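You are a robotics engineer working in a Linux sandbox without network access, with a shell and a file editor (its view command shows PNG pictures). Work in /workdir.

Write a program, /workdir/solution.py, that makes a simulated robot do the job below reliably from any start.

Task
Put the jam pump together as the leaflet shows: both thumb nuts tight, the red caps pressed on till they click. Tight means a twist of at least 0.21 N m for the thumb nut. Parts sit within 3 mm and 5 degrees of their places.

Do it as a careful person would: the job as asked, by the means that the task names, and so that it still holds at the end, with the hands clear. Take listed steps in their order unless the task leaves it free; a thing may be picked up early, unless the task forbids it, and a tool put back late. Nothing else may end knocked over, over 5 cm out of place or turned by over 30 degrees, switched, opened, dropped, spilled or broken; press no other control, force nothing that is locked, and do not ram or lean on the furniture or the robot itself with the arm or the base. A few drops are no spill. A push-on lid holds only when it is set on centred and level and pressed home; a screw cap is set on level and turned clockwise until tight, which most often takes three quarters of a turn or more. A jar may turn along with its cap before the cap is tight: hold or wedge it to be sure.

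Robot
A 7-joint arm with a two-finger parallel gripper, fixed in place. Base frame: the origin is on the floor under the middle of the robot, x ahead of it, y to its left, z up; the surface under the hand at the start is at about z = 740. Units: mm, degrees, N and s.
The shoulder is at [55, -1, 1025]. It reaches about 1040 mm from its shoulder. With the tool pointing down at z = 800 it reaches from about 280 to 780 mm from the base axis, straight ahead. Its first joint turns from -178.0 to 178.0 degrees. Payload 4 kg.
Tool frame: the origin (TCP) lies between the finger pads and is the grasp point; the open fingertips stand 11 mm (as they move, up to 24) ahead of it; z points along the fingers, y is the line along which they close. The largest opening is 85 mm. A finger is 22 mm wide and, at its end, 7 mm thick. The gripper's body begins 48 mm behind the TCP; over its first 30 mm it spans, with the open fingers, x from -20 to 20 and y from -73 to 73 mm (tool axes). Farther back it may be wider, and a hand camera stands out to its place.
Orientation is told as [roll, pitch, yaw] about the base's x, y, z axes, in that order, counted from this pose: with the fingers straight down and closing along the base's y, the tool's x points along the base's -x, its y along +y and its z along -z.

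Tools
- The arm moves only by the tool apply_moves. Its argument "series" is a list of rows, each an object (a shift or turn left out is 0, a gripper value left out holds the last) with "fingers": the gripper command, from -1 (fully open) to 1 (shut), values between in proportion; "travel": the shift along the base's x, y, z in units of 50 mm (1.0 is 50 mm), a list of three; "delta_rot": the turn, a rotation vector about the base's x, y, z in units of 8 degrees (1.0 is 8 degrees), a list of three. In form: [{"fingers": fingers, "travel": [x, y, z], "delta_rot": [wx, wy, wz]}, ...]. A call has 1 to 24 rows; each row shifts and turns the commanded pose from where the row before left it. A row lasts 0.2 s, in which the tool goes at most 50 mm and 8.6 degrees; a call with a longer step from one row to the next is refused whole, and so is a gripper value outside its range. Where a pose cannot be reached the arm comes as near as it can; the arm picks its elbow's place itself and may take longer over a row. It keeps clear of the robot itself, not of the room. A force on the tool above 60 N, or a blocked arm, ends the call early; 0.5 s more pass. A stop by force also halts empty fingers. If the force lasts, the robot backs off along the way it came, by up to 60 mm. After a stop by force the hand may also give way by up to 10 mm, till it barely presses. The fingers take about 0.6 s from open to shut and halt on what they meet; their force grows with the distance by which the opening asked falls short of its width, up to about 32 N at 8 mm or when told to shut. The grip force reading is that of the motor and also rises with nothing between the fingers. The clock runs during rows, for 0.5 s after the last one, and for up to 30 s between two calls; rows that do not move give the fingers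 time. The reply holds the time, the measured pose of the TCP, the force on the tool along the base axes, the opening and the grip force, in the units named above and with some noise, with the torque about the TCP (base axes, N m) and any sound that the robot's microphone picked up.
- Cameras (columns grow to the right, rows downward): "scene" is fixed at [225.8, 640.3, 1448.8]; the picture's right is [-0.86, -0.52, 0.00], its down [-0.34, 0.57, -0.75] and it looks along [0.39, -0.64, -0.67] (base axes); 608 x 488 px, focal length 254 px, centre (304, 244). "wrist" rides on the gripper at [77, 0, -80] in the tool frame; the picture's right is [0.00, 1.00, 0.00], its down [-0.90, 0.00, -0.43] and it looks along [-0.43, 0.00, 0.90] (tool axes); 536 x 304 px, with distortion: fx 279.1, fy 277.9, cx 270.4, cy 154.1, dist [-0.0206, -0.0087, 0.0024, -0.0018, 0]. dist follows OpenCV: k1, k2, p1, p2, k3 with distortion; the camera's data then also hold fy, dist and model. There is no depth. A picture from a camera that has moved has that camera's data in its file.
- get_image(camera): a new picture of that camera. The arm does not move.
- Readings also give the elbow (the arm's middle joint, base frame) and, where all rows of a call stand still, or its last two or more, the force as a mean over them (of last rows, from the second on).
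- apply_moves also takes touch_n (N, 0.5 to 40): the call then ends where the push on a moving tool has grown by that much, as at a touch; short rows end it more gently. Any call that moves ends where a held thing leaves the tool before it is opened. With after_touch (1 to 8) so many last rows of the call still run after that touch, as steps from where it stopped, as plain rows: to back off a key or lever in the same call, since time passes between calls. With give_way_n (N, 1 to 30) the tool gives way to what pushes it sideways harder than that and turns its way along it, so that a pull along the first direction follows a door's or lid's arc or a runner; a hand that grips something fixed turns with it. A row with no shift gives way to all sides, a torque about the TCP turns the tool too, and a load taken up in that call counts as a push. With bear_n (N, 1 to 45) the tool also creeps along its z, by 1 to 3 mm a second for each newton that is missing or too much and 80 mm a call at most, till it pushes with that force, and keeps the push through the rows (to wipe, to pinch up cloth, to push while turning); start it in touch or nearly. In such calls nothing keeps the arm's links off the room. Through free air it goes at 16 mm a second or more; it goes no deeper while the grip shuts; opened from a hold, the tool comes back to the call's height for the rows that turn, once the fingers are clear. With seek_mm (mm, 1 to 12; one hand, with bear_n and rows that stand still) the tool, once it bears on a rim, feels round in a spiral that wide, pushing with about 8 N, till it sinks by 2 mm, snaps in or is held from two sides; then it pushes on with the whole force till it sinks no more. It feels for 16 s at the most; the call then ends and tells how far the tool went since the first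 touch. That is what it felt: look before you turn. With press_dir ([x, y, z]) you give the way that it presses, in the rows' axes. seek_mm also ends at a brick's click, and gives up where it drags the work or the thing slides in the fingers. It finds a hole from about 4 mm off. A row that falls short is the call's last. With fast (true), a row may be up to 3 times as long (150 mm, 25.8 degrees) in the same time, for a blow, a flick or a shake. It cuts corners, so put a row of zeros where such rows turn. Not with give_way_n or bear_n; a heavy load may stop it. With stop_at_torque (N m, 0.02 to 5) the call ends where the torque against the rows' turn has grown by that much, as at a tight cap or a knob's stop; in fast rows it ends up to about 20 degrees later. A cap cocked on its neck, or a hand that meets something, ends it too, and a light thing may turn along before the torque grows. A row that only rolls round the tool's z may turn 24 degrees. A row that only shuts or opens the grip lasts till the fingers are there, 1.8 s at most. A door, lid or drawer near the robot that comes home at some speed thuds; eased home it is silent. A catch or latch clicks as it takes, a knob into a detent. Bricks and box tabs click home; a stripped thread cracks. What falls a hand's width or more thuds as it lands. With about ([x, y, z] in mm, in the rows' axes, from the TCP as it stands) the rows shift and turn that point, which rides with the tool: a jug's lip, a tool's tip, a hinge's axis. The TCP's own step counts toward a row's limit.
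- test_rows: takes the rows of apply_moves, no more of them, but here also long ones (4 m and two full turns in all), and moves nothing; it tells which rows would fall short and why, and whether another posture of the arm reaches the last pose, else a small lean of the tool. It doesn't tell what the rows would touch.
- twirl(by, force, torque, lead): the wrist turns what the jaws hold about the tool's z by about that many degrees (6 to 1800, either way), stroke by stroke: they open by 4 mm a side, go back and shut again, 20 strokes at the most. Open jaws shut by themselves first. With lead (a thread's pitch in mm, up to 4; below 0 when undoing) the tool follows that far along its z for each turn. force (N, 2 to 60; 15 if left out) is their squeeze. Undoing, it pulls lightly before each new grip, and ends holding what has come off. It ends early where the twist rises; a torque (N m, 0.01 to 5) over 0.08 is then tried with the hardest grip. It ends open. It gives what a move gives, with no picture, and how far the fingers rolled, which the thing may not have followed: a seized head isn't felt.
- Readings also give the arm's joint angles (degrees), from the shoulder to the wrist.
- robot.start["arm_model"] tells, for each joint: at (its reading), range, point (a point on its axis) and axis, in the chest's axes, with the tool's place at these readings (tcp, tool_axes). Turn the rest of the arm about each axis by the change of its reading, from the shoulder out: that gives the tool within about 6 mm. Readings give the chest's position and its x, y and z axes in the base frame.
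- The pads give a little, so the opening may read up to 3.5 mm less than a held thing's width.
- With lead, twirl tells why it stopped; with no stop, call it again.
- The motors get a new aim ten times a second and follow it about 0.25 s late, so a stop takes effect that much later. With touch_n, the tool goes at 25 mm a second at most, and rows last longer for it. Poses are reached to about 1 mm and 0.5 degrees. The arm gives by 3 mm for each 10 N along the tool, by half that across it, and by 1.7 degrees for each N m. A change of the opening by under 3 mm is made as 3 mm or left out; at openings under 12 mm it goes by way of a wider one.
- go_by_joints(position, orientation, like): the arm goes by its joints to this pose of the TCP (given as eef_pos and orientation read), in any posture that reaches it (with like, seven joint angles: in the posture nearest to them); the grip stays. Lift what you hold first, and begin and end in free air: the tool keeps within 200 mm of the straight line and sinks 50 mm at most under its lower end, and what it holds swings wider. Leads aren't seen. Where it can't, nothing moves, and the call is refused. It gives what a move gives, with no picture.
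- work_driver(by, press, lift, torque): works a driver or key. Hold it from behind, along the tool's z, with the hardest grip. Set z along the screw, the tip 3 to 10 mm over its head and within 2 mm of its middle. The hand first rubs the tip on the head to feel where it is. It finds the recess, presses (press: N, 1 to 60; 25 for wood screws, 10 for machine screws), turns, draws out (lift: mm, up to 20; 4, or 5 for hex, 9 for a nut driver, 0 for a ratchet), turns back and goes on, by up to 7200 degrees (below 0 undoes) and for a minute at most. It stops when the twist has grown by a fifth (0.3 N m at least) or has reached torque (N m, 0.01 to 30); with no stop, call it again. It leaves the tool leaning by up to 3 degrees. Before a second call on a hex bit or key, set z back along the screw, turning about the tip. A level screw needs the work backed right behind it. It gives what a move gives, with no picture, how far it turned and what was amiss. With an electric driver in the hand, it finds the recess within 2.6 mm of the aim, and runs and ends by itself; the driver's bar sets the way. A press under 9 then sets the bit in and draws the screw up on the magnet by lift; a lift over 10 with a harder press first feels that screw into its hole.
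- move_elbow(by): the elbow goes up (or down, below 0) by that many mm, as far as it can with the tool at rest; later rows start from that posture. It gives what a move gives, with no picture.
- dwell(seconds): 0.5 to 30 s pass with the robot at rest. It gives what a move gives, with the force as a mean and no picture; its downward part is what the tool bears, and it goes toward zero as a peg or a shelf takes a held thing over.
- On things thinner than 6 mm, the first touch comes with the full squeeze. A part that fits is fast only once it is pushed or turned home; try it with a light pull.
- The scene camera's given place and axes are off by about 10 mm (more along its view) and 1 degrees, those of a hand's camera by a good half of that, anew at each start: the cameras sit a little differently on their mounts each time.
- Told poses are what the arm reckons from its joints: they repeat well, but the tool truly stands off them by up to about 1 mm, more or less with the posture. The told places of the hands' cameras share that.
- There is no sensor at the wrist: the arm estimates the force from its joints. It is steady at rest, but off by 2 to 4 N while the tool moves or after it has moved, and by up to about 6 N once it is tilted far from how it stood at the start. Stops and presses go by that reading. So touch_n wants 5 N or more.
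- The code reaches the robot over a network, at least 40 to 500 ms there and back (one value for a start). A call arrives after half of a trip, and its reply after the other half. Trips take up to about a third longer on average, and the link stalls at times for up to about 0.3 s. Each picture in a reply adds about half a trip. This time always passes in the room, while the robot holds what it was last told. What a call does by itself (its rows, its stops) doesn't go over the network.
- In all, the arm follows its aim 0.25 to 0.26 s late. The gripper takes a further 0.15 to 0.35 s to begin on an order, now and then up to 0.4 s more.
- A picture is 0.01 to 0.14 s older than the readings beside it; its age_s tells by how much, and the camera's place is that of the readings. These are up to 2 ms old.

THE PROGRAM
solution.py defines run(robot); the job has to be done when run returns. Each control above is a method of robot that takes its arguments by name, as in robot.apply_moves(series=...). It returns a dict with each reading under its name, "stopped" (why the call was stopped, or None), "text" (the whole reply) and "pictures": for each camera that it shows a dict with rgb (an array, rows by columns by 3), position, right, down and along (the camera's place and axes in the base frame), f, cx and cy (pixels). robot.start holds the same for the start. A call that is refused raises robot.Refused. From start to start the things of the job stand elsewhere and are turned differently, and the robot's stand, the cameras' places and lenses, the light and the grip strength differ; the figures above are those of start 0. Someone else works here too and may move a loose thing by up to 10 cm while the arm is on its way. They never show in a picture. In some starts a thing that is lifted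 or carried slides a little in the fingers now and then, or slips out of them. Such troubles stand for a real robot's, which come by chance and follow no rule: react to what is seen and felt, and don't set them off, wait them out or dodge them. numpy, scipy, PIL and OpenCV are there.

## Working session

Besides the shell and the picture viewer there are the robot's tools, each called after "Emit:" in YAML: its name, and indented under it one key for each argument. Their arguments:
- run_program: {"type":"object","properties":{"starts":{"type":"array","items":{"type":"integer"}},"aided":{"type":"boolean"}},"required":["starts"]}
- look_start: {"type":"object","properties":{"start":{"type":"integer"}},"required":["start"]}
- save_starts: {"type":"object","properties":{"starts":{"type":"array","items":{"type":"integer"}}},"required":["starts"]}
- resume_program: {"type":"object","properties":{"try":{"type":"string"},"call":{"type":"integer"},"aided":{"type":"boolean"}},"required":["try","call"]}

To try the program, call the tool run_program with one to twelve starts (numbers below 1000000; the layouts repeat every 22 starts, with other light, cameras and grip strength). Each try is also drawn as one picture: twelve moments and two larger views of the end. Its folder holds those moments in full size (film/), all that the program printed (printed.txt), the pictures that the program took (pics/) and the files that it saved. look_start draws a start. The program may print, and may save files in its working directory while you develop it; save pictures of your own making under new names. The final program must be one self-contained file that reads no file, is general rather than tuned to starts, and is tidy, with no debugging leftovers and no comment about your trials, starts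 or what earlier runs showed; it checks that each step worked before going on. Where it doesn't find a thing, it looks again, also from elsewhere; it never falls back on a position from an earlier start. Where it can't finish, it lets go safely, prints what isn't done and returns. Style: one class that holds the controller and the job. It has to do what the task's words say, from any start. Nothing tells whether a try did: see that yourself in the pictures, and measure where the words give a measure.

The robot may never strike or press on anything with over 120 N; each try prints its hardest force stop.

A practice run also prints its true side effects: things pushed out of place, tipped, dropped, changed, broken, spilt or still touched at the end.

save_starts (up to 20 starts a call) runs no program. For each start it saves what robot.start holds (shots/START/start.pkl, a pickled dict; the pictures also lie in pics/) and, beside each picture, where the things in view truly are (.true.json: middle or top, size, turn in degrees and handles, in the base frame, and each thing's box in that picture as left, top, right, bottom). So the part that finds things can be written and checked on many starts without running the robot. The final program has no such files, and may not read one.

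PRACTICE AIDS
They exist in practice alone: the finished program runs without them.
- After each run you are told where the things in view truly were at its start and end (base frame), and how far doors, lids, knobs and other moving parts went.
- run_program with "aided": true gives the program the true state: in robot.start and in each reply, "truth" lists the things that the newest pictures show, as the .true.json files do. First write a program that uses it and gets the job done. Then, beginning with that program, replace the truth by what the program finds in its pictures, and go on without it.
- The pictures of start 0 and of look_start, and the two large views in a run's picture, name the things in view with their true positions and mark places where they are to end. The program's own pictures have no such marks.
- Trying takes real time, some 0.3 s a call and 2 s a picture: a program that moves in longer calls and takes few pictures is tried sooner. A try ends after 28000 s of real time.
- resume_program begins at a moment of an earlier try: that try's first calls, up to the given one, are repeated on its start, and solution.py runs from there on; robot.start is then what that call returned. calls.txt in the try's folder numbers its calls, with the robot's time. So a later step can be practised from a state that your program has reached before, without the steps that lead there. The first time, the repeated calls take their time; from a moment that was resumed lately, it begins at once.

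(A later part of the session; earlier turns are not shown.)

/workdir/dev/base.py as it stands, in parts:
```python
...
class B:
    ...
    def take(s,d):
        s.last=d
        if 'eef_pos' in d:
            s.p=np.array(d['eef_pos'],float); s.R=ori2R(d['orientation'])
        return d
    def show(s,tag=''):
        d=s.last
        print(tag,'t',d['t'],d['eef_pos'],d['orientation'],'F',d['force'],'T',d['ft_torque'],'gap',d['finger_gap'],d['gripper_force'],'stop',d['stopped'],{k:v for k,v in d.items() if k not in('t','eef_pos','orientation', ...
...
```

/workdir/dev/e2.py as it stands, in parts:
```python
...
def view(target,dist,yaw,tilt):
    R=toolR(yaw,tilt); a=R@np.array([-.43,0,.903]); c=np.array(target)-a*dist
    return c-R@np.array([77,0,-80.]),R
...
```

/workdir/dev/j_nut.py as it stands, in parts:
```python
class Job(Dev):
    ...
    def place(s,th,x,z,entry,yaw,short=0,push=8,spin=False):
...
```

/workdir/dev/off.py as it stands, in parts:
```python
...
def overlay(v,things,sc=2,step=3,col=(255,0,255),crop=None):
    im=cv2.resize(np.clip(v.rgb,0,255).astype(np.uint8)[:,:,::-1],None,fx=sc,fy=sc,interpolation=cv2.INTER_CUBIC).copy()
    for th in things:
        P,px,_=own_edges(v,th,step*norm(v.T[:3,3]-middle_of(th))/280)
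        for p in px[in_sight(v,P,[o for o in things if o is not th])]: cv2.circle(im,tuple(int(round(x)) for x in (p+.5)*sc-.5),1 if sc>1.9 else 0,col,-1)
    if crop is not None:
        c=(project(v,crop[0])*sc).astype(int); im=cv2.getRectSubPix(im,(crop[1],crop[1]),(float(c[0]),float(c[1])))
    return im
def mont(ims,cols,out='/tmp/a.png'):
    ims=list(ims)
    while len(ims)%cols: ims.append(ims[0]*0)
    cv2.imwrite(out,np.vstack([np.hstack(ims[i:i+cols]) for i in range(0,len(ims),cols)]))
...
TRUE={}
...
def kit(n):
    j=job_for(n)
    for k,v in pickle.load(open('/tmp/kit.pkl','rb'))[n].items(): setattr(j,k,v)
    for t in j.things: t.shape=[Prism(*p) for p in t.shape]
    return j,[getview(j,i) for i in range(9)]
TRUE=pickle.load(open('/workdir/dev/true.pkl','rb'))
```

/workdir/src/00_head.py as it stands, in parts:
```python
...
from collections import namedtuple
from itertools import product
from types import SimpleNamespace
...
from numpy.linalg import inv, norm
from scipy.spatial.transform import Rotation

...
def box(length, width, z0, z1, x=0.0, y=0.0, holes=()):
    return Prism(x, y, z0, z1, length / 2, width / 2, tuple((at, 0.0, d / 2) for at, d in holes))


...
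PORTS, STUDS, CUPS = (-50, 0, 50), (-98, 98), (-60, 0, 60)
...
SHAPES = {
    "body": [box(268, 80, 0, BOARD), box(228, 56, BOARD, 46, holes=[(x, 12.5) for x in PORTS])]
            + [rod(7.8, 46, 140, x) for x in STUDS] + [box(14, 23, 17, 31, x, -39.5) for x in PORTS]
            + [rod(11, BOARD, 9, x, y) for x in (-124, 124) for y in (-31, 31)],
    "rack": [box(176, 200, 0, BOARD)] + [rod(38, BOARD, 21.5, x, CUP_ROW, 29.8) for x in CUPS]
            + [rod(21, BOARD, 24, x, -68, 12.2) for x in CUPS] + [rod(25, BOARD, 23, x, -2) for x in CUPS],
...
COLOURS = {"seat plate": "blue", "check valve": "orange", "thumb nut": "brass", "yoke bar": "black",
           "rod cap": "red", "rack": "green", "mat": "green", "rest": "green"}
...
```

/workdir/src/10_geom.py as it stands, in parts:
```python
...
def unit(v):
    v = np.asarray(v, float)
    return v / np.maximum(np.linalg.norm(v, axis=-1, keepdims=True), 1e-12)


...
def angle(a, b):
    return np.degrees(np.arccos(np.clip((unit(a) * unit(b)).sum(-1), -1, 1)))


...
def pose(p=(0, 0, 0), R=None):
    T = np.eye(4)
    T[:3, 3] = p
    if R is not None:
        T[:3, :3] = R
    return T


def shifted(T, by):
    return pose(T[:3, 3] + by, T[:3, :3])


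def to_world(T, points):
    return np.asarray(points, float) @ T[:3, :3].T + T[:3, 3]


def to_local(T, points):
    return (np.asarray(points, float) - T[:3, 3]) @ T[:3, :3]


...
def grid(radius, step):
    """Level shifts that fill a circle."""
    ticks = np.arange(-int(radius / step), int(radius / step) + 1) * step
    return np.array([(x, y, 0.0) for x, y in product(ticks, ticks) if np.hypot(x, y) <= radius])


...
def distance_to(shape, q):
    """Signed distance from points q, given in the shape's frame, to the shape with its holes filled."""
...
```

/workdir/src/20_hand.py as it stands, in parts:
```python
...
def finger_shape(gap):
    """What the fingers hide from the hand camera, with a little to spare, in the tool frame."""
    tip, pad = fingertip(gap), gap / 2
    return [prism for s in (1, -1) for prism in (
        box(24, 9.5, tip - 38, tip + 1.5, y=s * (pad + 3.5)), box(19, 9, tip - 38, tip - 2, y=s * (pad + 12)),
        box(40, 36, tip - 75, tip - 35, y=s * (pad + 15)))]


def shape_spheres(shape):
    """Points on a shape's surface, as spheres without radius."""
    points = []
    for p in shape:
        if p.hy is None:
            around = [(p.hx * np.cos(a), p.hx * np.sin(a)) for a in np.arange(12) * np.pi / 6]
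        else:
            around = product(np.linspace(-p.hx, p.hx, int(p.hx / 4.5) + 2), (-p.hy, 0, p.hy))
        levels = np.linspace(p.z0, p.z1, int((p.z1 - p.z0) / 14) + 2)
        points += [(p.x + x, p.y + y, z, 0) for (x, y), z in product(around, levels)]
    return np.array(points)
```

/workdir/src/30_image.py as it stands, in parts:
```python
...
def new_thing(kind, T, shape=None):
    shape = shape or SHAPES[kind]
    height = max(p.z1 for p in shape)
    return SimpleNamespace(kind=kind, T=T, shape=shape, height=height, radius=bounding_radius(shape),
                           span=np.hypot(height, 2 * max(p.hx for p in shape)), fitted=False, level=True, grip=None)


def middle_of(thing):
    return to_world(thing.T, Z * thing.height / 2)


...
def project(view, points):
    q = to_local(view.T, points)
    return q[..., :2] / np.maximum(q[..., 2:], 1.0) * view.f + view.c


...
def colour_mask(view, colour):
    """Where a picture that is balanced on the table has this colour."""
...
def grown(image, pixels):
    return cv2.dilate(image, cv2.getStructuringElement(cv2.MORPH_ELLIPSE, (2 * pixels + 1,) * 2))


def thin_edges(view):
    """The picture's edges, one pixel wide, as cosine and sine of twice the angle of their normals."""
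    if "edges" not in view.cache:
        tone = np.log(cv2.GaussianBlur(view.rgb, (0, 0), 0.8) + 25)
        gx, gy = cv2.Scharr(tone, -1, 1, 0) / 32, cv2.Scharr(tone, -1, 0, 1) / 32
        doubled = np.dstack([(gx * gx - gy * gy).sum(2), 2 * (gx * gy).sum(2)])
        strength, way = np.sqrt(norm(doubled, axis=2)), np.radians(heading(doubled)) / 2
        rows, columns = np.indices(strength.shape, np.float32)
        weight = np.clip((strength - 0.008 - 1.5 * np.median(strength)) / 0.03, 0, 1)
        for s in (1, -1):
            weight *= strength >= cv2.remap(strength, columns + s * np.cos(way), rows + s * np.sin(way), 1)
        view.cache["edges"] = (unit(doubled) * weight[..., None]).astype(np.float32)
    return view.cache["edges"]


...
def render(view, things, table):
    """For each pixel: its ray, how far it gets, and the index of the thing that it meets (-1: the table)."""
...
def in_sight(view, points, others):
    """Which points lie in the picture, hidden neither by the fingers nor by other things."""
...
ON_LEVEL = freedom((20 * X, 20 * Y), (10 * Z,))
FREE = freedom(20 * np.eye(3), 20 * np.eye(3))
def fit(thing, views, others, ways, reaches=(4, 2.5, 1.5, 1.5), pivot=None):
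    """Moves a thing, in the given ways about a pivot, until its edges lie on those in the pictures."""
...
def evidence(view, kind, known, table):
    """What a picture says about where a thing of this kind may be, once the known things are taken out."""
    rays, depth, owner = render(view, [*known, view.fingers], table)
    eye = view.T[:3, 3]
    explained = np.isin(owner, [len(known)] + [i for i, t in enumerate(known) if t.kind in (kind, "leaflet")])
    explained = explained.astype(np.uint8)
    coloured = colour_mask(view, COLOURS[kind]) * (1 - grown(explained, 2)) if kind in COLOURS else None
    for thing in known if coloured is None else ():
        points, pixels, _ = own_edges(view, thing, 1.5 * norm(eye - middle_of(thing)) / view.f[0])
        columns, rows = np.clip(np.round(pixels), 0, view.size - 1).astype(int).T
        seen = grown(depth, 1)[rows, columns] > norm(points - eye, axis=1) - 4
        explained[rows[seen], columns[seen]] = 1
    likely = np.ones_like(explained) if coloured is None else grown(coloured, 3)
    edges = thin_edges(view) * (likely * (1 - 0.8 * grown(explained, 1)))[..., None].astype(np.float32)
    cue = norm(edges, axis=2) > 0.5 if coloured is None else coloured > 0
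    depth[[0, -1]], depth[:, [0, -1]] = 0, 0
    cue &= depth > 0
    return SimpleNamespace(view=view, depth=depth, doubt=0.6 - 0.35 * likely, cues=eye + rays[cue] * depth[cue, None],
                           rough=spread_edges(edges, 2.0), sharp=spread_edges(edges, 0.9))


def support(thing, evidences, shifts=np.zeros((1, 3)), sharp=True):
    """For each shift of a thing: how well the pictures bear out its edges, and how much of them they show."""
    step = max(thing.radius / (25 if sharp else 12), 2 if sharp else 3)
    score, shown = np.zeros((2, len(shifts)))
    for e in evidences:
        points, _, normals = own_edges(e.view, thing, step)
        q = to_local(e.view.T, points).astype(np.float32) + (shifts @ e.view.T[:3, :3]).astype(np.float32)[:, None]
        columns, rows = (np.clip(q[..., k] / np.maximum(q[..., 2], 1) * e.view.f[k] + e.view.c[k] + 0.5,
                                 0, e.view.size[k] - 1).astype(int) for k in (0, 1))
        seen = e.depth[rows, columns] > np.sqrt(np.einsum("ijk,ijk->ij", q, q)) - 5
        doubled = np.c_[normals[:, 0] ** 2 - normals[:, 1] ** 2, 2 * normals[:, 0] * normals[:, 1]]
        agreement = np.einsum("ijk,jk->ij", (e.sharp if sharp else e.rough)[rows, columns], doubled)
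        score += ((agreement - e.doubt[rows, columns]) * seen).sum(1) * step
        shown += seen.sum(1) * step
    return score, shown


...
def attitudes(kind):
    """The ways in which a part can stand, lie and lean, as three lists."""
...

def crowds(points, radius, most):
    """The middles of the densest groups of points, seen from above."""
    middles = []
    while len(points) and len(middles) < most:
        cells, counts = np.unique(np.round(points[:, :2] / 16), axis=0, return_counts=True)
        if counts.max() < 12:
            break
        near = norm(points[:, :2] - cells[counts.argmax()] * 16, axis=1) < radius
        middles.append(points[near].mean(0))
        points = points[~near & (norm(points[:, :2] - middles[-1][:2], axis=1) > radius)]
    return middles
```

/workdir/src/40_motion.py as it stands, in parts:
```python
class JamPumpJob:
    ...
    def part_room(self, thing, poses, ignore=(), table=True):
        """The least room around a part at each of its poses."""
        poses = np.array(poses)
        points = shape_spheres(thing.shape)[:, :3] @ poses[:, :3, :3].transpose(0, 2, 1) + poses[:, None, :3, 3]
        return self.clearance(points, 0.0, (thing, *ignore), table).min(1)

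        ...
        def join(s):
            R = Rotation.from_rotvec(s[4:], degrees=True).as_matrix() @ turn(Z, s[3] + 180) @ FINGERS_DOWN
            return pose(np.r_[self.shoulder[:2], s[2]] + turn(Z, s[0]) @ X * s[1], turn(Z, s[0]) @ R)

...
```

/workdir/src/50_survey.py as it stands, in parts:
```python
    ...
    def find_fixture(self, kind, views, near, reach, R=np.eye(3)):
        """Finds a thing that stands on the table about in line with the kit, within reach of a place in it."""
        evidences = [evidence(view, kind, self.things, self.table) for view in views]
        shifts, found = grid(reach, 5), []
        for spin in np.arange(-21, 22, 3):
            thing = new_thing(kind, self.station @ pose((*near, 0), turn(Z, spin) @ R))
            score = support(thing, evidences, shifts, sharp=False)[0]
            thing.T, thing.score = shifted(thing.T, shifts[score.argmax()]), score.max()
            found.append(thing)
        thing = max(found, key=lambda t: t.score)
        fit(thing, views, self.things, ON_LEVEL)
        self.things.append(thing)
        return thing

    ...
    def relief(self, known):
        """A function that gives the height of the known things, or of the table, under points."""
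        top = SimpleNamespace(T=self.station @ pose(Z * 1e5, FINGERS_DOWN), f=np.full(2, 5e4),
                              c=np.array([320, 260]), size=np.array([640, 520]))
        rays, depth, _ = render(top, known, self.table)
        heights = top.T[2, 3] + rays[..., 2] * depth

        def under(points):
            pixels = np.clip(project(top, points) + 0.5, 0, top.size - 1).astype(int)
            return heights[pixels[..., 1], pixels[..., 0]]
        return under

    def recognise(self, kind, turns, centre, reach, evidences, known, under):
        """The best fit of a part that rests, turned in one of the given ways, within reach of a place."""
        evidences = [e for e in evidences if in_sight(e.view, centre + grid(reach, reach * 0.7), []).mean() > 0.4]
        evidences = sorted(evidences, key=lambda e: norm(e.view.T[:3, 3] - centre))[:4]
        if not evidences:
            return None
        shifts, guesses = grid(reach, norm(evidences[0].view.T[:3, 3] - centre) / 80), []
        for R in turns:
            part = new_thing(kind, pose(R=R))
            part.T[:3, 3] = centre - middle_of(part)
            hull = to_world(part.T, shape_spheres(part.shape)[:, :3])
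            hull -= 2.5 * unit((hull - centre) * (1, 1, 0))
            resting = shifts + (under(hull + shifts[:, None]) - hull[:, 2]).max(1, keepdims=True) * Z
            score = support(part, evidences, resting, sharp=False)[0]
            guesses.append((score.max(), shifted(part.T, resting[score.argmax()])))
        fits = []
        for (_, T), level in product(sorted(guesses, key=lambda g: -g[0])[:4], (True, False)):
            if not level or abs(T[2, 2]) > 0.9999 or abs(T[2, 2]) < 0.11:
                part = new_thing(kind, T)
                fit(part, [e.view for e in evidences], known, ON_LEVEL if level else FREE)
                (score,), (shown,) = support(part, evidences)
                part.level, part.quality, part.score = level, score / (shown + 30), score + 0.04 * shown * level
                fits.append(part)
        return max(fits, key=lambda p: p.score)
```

```bash
cd /workdir && python3 - <<'EOF'
def sub(f,a,b):
    s=open(f).read(); assert a in s,(f,a); open(f,'w').write(s.replace(a,b))
sub('src/20_hand.py','box(40, 36, tip - 75, tip - 35, y=s * (pad + 15)))]','box(40, 36, tip - 75, tip - 35, y=s * (pad + 15)), box(30, 40, -90, tip - 52, y=s * (pad / 2 + 35)))]')
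EOF
cat > /tmp/t5.py <<'EOF'
exec(open('/workdir/dev/off.py').read())
ims=[]
for n,i in ((0,0),(0,4),(4,0),(4,6),(18,0),(18,6)):
    j,V=kit(n); v=V[i]; e=evidence(v,'cylinder',j.things,j.table)
    im=overlay(v,[],1); o=render(v,[v.fingers],j.table)[2]==0; im[o]=im[o]//2+(100,0,0); im[colour_mask(v,'black')>0,2]=200
    ims+=[im,cv2.cvtColor((norm(thin_edges(v),axis=2)*255).astype(np.uint8),8),cv2.cvtColor((norm(e.rough,axis=2)*255).astype(np.uint8),8)]
mont(ims,3)
EOF
python3 /tmp/t5.py
```

```text
(no output)
```

View /tmp/a.png

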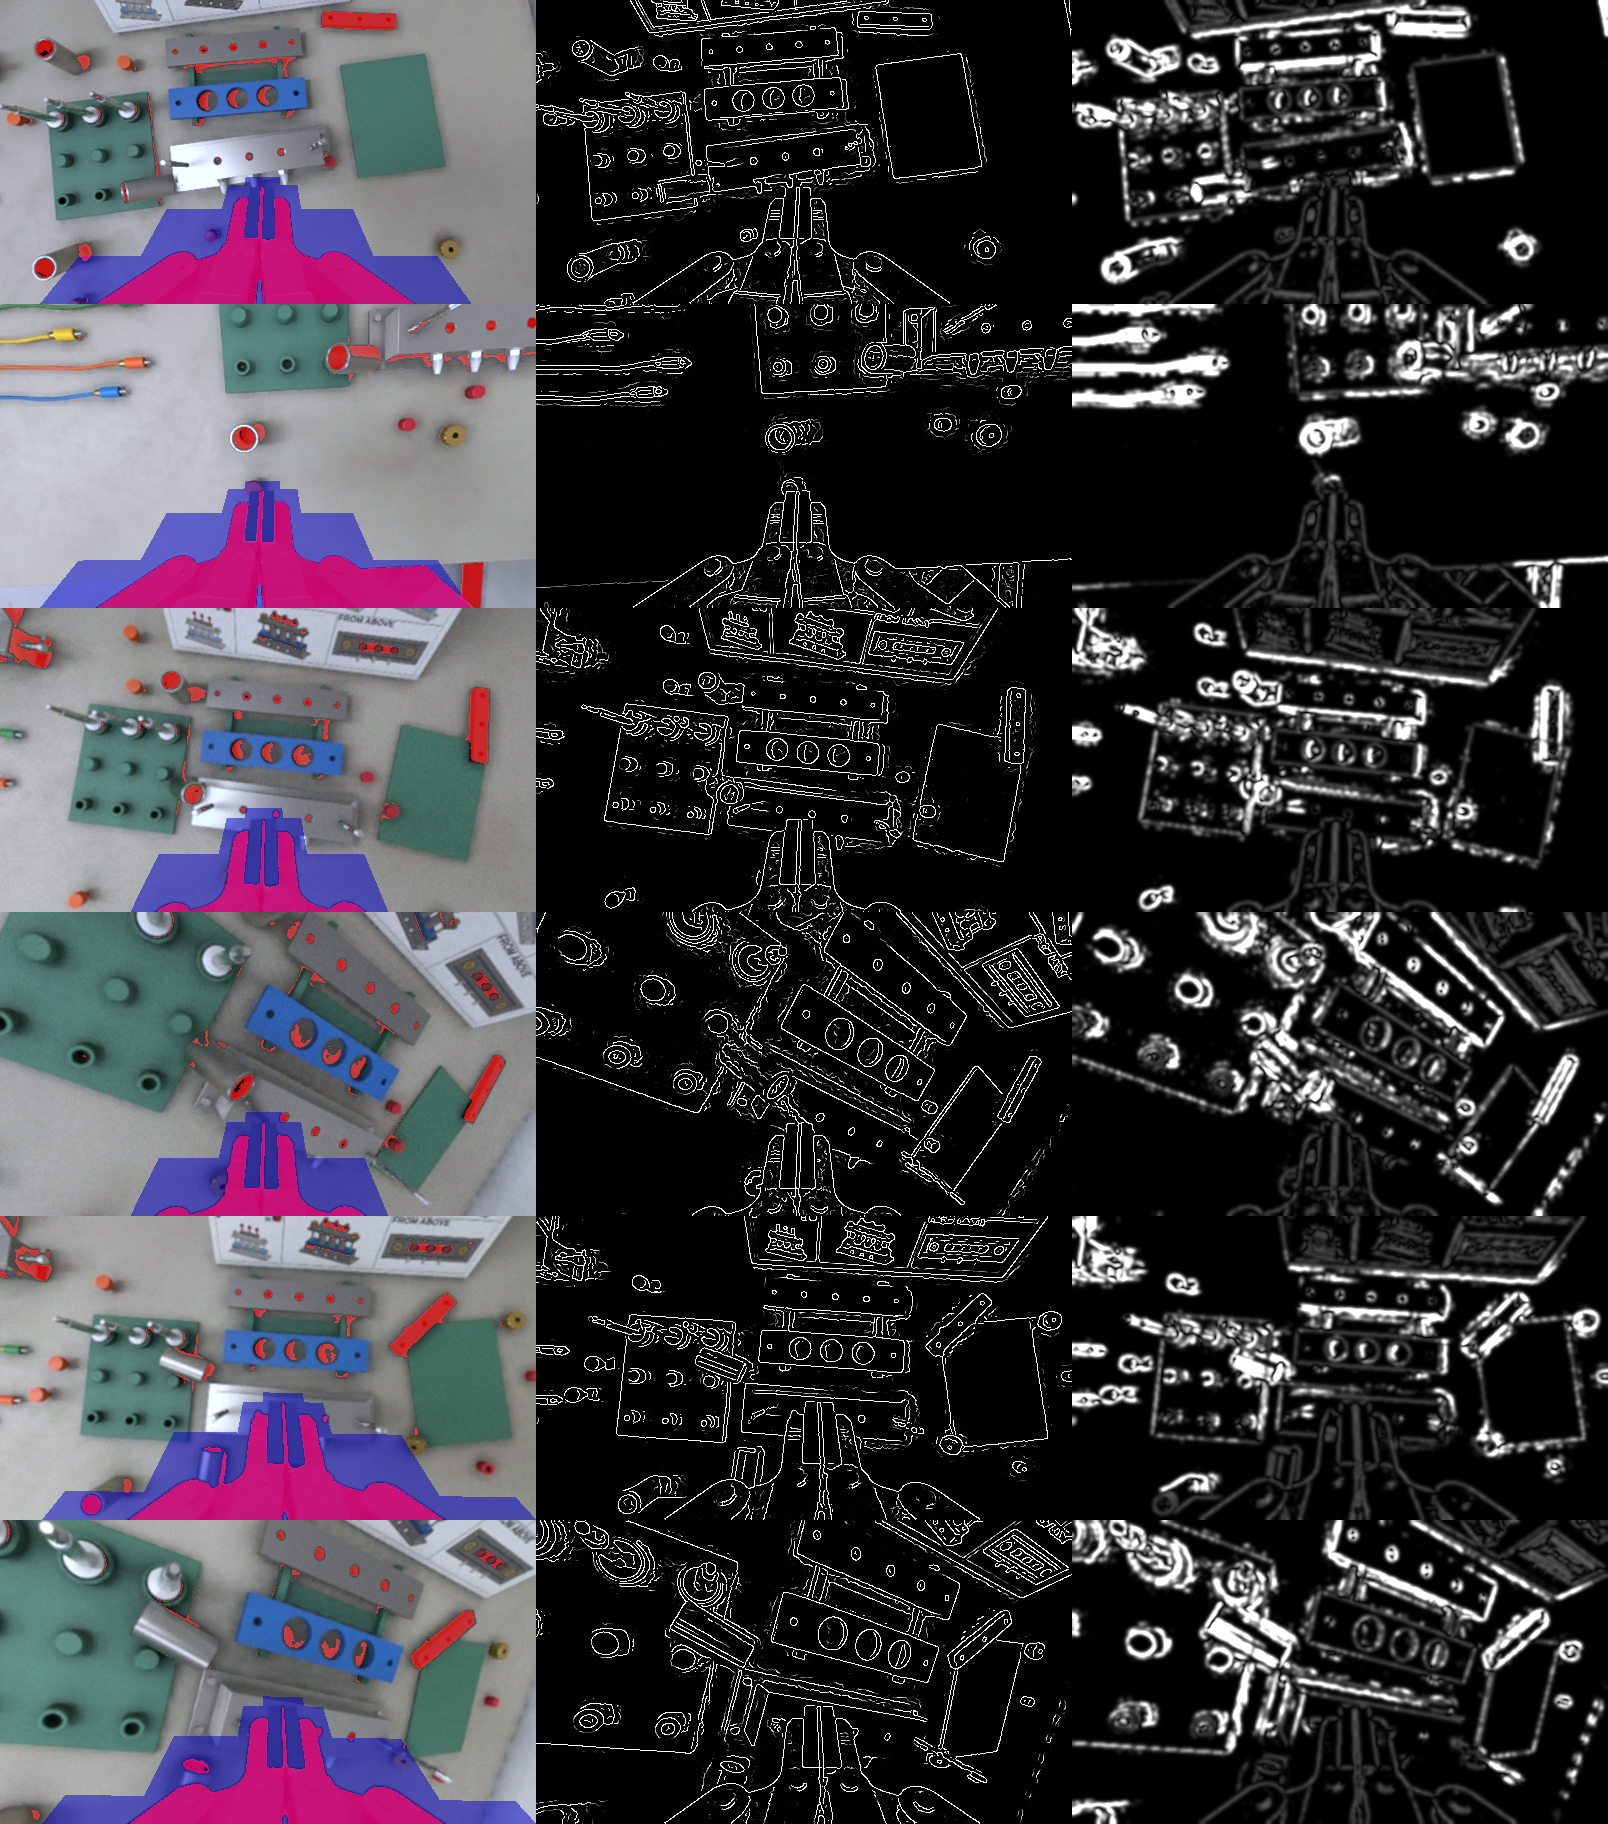

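```bash
cd /workdir && cat > dev/ed.py <<'EOF'
def sub(f,a,b,n=1):
    f='/workdir/src/'+f if '/' not in f else f
    s=open(f).read(); assert s.count(a)>=1,(f,a); assert n==0 or s.count(a)==n,(f,a,s.count(a)); open(f,'w').write(s.replace(a,b))
def redef(f,name,new):
    import re
    f='/workdir/src/'+f; s=open(f).read(); m=re.search(r'^( *)def '+name+r'\(',s,re.M); ind=m[1]
    e=re.search(r'\n\n+(?= {0,%d}\S)'%len(ind),s[m.start():]); end=m.start()+e.start() if e else len(s.rstrip('\n'))
    if new.strip(): s=s[:m.start()]+new.strip('\n')+s[end:]
    else: s=s[:m.start()]+s[end:].lstrip('\n')
    open(f,'w').write(s)
EOF
python3 - <<'EOF'
exec(open('/workdir/dev/ed.py').read())
sub('20_hand.py','''        box(40, 36, tip - 75, tip - 35, y=s * (pad + 15)), box(30, 40, -90, tip - 52, y=s * (pad / 2 + 35)))]''','''        box(40, 18, tip - 75, tip - 38, y=s * (pad + 7)), box(30, 20, tip - 75, tip - 41, y=s * (pad + 23)),
        box(30, 40, -90, tip - 52, y=s * (pad + 30)))]''')
sub('30_image.py','''        weight = np.clip((strength - 0.008 - 1.5 * np.median(strength)) / 0.03, 0, 1)
        for s in (1, -1):
            weight *= strength >= cv2.remap(strength, columns + s * np.cos(way), rows + s * np.sin(way), 1)
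''','''        beside = [cv2.remap(strength, columns + s * np.cos(way), rows + s * np.sin(way), cv2.INTER_LINEAR)
                  for s in (-1, 1, -3, 3)]
        relief = strength - np.minimum(beside[2], beside[3]) - np.median(strength)
        weight = np.clip((relief - 0.006) / 0.025, 0, 1) * (strength >= np.maximum(beside[0], beside[1]))
''')
sub('30_image.py','''    cue = norm(edges, axis=2) > 0.5 if coloured is None else coloured > 0
''','''    cue = norm(edges, axis=2) > 0.7 if coloured is None else grown(1 - coloured, 2) == 0
''')
redef('30_image.py','crowds','''
def crowds(points, radius, most):
    """The middles of the groups of points that cover most ground."""
    points = points[np.unique(np.round(points[:, :2] / 3), axis=0, return_index=True)[1]]
    middles = []
    while len(points) and len(middles) < most:
        counts = KDTree(points[:, :2]).query_ball_point(points[::3, :2], 0.8 * radius, return_length=True)
        if counts.max() < 5:
            break
        near = norm(points[:, :2] - points[3 * counts.argmax(), :2], axis=1) < radius
        middles.append(points[near].mean(0))
        points = points[~near]
    return middles
''')
sub('00_head.py','from scipy.spatial.transform','from scipy.spatial import KDTree\nfrom scipy.spatial.transform')
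sub('00_head.py','HUES =','''# How well the pictures bear out the edges of a part that is seen clearly.
CLEARLY = {"seat plate": 0.25, "check valve": 0.25, "cylinder": 0.15, "piston": 0.05, "clamp plate": 0.18,
           "thumb nut": 0.22, "yoke bar": 0.25, "rod cap": 0.3}
HUES =''')
redef('50_survey.py','recognise','''
    def search(self, kind, views, wanted, known, near=None, reach=None):
        """Looks in the pictures for parts of a kind, everywhere or near a place. Gives the best ones first."""
        evidences = [evidence(view, kind, known, self.table) for view in views]
        under, span = self.relief(known), new_thing(kind, None).span
        if near is None:
            cues = np.vstack([e.cues for e in evidences])
            cues = cues[(np.abs(to_local(self.station, cues) - (0, -90, 0)) < (520, 340, 200)).all(1)]
            places = crowds(cues, 0.45 * span + 6, 6 + 2 * wanted if kind in COLOURS else int(4000 / span))
        else:
            places = [near]
        reach, found = reach or 0.35 * span + 14, []
        for stage, turns in enumerate(attitudes(kind)):
            pool = [g for place in places for g in guesses(kind, turns, place, reach, evidences, under)]
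            for _ in range(wanted + 2 if near is None else 1):
                if pool:
                    first = max(pool, key=lambda g: g.quality)
                    group = sorted((g for g in pool if overlap(g, first)), key=lambda g: -g.quality)
                    pool = [g for g in pool if not overlap(g, first)]
                    found += [part for guess in group[:4] for part in refined(guess, evidences, known, stage < 2)]
            found.sort(key=lambda part: -part.quality)
            found = [part for i, part in enumerate(found) if not any(overlap(part, other) for other in found[:i])]
            clear = [part for part in found if part.quality > CLEARLY[kind]]
            if near is None and len(clear) >= wanted:
                break
            if near is None and stage == 1:
                places = [middle_of(part) for part in found[len(clear):wanted + 4]]
        return found
''')
open('/workdir/src/30_image.py','a').write('''

def overlap(part, other):
    """Whether two fits of the same kind are so close that they must be one part."""
    return distance_to(part.shape, to_local(part.T, middle_of(other))) < 6


def nearest(evidences, place, reach=20):
    """The few pictures that show a place best."""
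    showing = [e for e in evidences if in_sight(e.view, place + grid(reach, 0.7 * reach), []).mean() > 0.4]
    return sorted(showing, key=lambda e: norm(e.view.T[:3, 3] - place))[:4]


def guesses(kind, turns, place, reach, evidences, under):
    """For each turn: where, within reach of a place, a part that rests on the relief is borne out best."""
    evidences = nearest(evidences, place, reach)
    shifts = grid(reach, norm(evidences[0].view.T[:3, 3] - place) / 75) if evidences else None
    for R in turns if evidences else ():
        part = new_thing(kind, pose(R=R))
        part.T[:3, 3] = place - middle_of(part)
        hull = to_world(part.T, hull_of(kind))
        hull = hull[hull[:, 2] < place[2] + part.height / 4]
        hull -= 2.5 * unit((hull - place) * (1, 1, 0))
        resting = shifts + (under(hull, shifts) - hull[:, 2]).max(1, keepdims=True) * Z
        quality = support(part, evidences, resting, sharp=False)
        part.T, part.quality = shifted(part.T, resting[quality.argmax()]), quality.max()
        yield part


def refined(guess, evidences, known, maybe_level):
    """A guess fitted freely, and fitted as resting level, which gets the benefit of the doubt."""
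    evidences = nearest(evidences, middle_of(guess))
    for level in {False, maybe_level}:
        part = new_thing(guess.kind, guess.T)
        fit(part, [e.view for e in evidences], known, ON_LEVEL if level else FREE)
        part.level, part.quality = level, support(part, evidences)[0] + 0.05 * level
        yield part
''')
sub('30_image.py','''    """For each shift of a thing: how well the pictures bear out its edges, and how much of them they show."""''','''    """For each shift of a thing: how well the pictures bear out its edges, from about -0.6 to 0.6."""''')
sub('30_image.py','''    return score, shown
''','''    return (score - 0.2 * thing.span) / (shown + thing.span)
''')
sub('50_survey.py','''            score = support(thing, evidences, shifts, sharp=False)[0]
            thing.T, thing.score = shifted(thing.T, shifts[score.argmax()]), score.max()''','''            quality = support(thing, evidences, shifts, sharp=False)
            thing.T, thing.quality = shifted(thing.T, shifts[quality.argmax()]), quality.max()''')
sub('50_survey.py','key=lambda t: t.score','key=lambda t: t.quality')
sub('50_survey.py','''        def under(points):
            pixels = np.clip(project(top, points) + 0.5, 0, top.size - 1).astype(int)
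            return heights[pixels[..., 1], pixels[..., 0]]''','''        def under(points, shifts):
            cells = [np.round(project(top, at)).astype(int) @ (1, top.size[0]) for at in (points, points[0] + shifts)]
            return heights.take(cells[0] - cells[0][0] + cells[1][:, None], mode="clip")''')
sub('50_survey.py','under points."""','under shifted points."""')
redef('20_hand.py','shape_spheres','''
@cache
def hull_of(kind):
    """Points on the surface of a kind of thing."""
    points = []
    for p in SHAPES[kind]:
        if p.hy is None:
            around = [(p.hx * np.cos(a), p.hx * np.sin(a)) for a in np.arange(12) * np.pi / 6]
        else:
            around = product(np.linspace(-p.hx, p.hx, int(p.hx / 4.5) + 2), (-p.hy, 0, p.hy))
        levels = np.linspace(p.z0, p.z1, int((p.z1 - p.z0) / 14) + 2)
        points += [(p.x + x, p.y + y, z) for (x, y), z in product(around, levels)]
    return np.array(points)
''')
sub('40_motion.py','shape_spheres(thing.shape)[:, :3]','hull_of(thing.kind)')
sub('00_head.py','from itertools','from functools import cache\nfrom itertools')
EOF
cat > /tmp/t4.py <<'EOF'
exec(open('/workdir/dev/off.py').read())
for n in eval(sys.argv[1]):
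    j,V=kit(n); print('==',n,end='')
    for kind,cnt in (('clamp plate',1),('piston',3),('yoke bar',1),('check valve',3),('rod cap',3),('thumb nut',2),('cylinder',3)):
        t=time.time(); known=list(j.things)
        if kind=='piston': F=[new_thing(kind,j.rack.T@pose((x,66,6))) for x in CUPS]; j.things+=F; continue
        if kind=='clamp plate': F=j.search(kind,V,1,known,to_world([t for t in known if t.kind=='rest'][0].T,(0,44,19)),20)
        else: F=j.search(kind,V,cnt,known)
        out=[]
        for p in F:
            T=min([a for a in TRUE[n] if a[0]==kind],key=lambda a:norm(a[1]-middle_of(p))); d=norm(T[1]-middle_of(p))
            out.append(f"{p.quality*100:.0f}{'' if p.level else 'f'}"+(f"(d{d:.0f} t{angle(p.T[:3,2],Z):.0f}/{T[3]:.0f})" if d<40 and (d>2.5 or T[3] or not p.level) else '' if d<40 else 'X'))
        j.things+=F[:cnt]
        print(' ',kind[:3],f'{time.time()-t:.0f}s',' '.join(out[:cnt]),'|',' '.join(out[cnt:cnt+1]),end=';')
    print()
EOF
cat > dev/par.sh <<'EOF'
#!/bin/bash
export OMP_NUM_THREADS=1 OPENBLAS_NUM_THREADS=1
timeout 570 python3 -u $1 "$2" > /tmp/o1 2>&1 & timeout 570 python3 -u $1 "$3" > /tmp/o2 2>&1; wait; cat /tmp/o1 /tmp/o2
EOF
chmod +x dev/par.sh; dev/par.sh /tmp/t4.py 'range(11)' 'range(11,22)'
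```

```text
== 0  cla 5s 37 | 3f(d30 t86/0);  yok 5s 42 | -6X;  che 1s 44 36 34 | -23X;  rod 1s 53 51 34f(d1 t4/0) | ;  thu 1s 43 33 | -36X;  cyl 9s 45 22(d3 t0/0) 16fX | 11fX;
== 1  cla 6s 35 | -2f(d30 t86/0);  yok 5s 33f(d2 t3/4) | -10X;  che 1s 52 51 43 | -24X;  rod 1s 48 46 42 | ;  thu 1s 44 42 | ;  cyl 2s 49 34 29 | 1X;
== 2  cla 6s 40 | -4f(d30 t87/0);  yok 5s 34f(d3 t3/4) | -8X;  che 1s 49 48 46 | -19X;  rod 1s 49 46 45 | -22f(d21 t6/0);  thu 1s 47 43 | ;  cyl 1s 48 40 38 | -0X;
== 3  cla 3s 39 | -4f(d30 t86/0);  yok 5s 40 | -6X;  che 1s 45 38 27(d1 t90/91) | -12X;  rod 1s 56 49 46 | ;  thu 1s 42 40X | ;  cyl 6s 36 34 29(d1 t90/90) | 4X;
== 4  cla 5s 25 | -8f(d32 t85/0);  yok 5s 32f(d1 t4/4) | -5X;  che 1s 43 32 30 | -17X;  rod 1s 50 45 37 | ;  thu 1s 42X 26 | ;  cyl 9s 31 24f(d1 t1/0) 11fX | 11X;
== 5  cla 5s 39 | -3f(d29 t87/0);  yok 5s 36(d4 t0/3) | -8X;  che 1s 52 51 44 | -25X;  rod 1s 54 49 49 | ;  thu 1s 29 25 | -34X;  cyl 1s 46 43 35 | 3X;
== 6  cla 5s 42 | -1f(d32 t87/0);  yok 4s 46 | 0fX;  che 0s 50 49 47 | -19X;  rod 0s 54 51 47 | ;  thu 0s 41 40 | -32(d23 t0/0);  cyl 1s 40 40 39 | -0X;
== 7  cla 3s 39 | -6(d29 t90/0);  yok 3s 36f(d21 t10/0) | 36;  che 1s 53 49 43 | -21X;  rod 1s 51 43 42 | ;  thu 0s 44 35X | -26X;  cyl 1s 49 45 43 | -5X;
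== 8  cla 5s 36 | -3f(d29 t87/0);  yok 4s 33f(d2 t4/5) | -3X;  che 1s 47 40f(d2 t2/0) 38 | -25fX;  rod 1s 53 47 47 | ;  thu 1s 41 33 | -30X;  cyl 1s 46 37 31 | -2X;
== 9  cla 5s 33 | -9f(d32 t85/0);  yok 4s 43f(d2 t4/4) | -4X;  che 1s 54 51 47 | -23X;  rod 0s 56 54 48 | ;  thu 0s 50 33X | ;  cyl 1s 44 33 29 | 4fX;
== 10  cla 4s 37 | 1f(d34 t85/0);  yok 5s 48 | -7X;  che 1s 51 45(d3 t0/0) 40 | -17X;  rod 1s 57 54 41 | ;  thu 1s 41 38 | -34X;  cyl 1s 45 42 30f(d3 t1/0) | 3X;
== 11  cla 6s 33 | 0f(d35 t85/0);  yok 7s 40f(d1 t16/17) | -6X;  che 1s 49 47 46 | -23fX;  rod 1s 55 49 49 | ;  thu 1s 44X 35 | -21X;  cyl 8s 44 34(d2 t90/90) 31 | 14(d29 t90/0);
== 12  cla 6s 28 | -2f(d29 t86/0);  yok 6s 32 | -7X;  che 1s 50 41 40 | -25X;  rod 1s 45 43 39f(d7 t12/0) | ;  thu 3s 39 18 | -46X;  cyl 2s 35 35 32 | -2X;
== 13  cla 5s 36 | -10(d30 t90/0);  yok 6s 37f(d2 t3/3) | -4X;  che 1s 46 46 45(d3 t0/0) | -20X;  rod 0s 51(d3 t0/0) 51(d3 t0/0) 42(d3 t0/0) | ;  thu 0s 38f(d0 t8/0) 29 | ;  cyl 1s 42 36 32(d3 t0/0) | -2X;
== 14  cla 4s 33 | -3f(d34 t95/0);  yok 5s 47 | -9X;  che 1s 49 45 43(d3 t0/0) | -15X;  rod 1s 55 49 43 | ;  thu 1s 43 34X | ;  cyl 1s 36 34 25(d3 t0/0) | -4fX;
== 15  cla 5s 38 | -6f(d29 t87/0);  yok 5s 39f(d0 t5/5) | -6X;  che 1s 51 43 39 | -24X;  rod 1s 54 52 52 | ;  thu 1s 44 41 | ;  cyl 9s 47 31(d1 t90/90) 15fX | 11fX;
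== 16  cla 5s 29 | -8(d29 t90/0);  yok 5s 34f(d2 t13/0) | -12X;  che 1s 48 45 34 | -20fX;  rod 3s 51 50 35f(d2 t56/0) | -23f(d16 t92/0);  thu 2s 42 22 | ;  cyl 1s 38 32 30 | -2fX;
== 17  cla 6s 39 | -2f(d31 t88/0);  yok 4s 37f(d1 t5/5) | -11X;  che 0s 47 45 40 | -19X;  rod 1s 52 49 38 | ;  thu 1s 40X 39 | ;  cyl 5s 44f(d1 t1/0) 39 16(d2 t90/90) | 14fX;
== 18  cla 4s 18 | -10(d28 t90/0);  yok 5s 37 | -6X;  che 1s 44 40 33 | -24X;  rod 2s 43 35f(d1 t11/180) 30 | -23(d17 t90/180);  thu 2s 33 21f(d1 t50/52) | ;  cyl 9s 39 13(d2 t90/90) 10f(d9 t93/90) | 9X;
== 19  cla 4s 37 | 0f(d37 t85/0);  yok 4s 42 | -10X;  che 0s 50 48 26 | -18fX;  rod 2s 38f(d1 t18/23) 33(d1 t90/97) 28f(d2 t16/23) | ;  thu 1s 47X 44 | -32X;  cyl 6s 34 31 21(d2 t90/90) | 10X;
== 20  cla 4s 31 | -3f(d31 t87/0);  yok 5s 47 | -0X;  che 2s 46 42 30(d2 t90/91) | -15X;  rod 1s 55 52 51 | ;  thu 1s 43X 35 | ;  cyl 1s 42 38 33 | -3X;
== 21  cla 4s 35 | 3f(d35 t85/0);  yok 5s 40f(d1 t3/4) | -3X;  che 3s 50 47 23(d1 t90/91) | 4fX;  rod 1s 54 47 45 | ;  thu 1s 48 37X | ;  cyl 1s 41 32 32 | -1fX;
```

```bash
cd /workdir && cat >> dev/off.py <<'EOF'
def others(j,V):
    j.things+=j.search('clamp plate',V,1,list(j.things),to_world([t for t in j.things if t.kind=='rest'][0].T,(0,44,19)),20)[:1]
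    j.things+=[new_thing('piston',j.rack.T@pose((x,66,6))) for x in CUPS]
    for kind,cnt in (('yoke bar',1),('check valve',3),('rod cap',3),('thumb nut',2)): j.things+=j.search(kind,V,cnt,list(j.things))[:cnt]
EOF
cat > /tmp/t6.py <<'EOF'
exec(open('/workdir/dev/off.py').read())
for n in eval(sys.argv[1]):
    j,V=kit(n); others(j,V); known=list(j.things); F=j.search('cylinder',V,3,known); ims=[]
    T=max([a for a in TRUE[n] if a[0]=='cylinder'],key=lambda a:min(norm(a[1]-middle_of(p)) for p in F[:3]))
    G=j.search('cylinder',V,1,known,T[1],8); print(n,T,[(round(p.quality,2),middle_of(p)-T[1],round(angle(p.T[:3,2],Z))) for p in G[:1]+F[2:3]])
    for p in (G[0],F[2]):
        W=[e.view for e in nearest([SimpleNamespace(view=v) for v in V],middle_of(p))]; W+=W[-1:]*4
        ims+=[overlay(v,[p],2,crop=(middle_of(p),236)) for v in W[:4]]
    mont(ims,8,f'/tmp/r{n}.png')
EOF
dev/par.sh /tmp/t6.py '0,4' '15,18'; python3 -c "
import cv2,numpy as np; cv2.imwrite('/tmp/a.png',np.vstack([cv2.imread(f'/tmp/r{n}.png') for n in (0,4,15,18)]))"
```

```text
0 ('cylinder', array([ 505., -270.,  775.]), -74.0, 50.0) [(np.float64(0.14), array([-0.91,  0.08,  2.06]), 47), (np.float64(0.16), array([254.15, 264.59,  -5.82]), 12)]
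4 ('cylinder', array([542., 191., 778.]), -115.0, 35.0) [(np.float64(0.09), array([0.28, 0.66, 0.42]), 34), (np.float64(0.11), array([ 72.38, 398.97,   2.55]), 44)]
15 ('cylinder', array([ 535., -352.,  781.]), 45.0, 0.0) [(np.float64(0.2), array([ 0.03,  2.78, -0.1 ]), 0), (np.float64(0.15), array([192.27, 320.52,  27.64]), 13)]
18 ('cylinder', array([426., 123., 757.]), 86.0, 90.0) [(np.float64(0.21), array([ 0.64, -0.13,  0.74]), 90), (np.float64(0.1), array([ 0.6 , -7.96,  4.73]), 93)]
```

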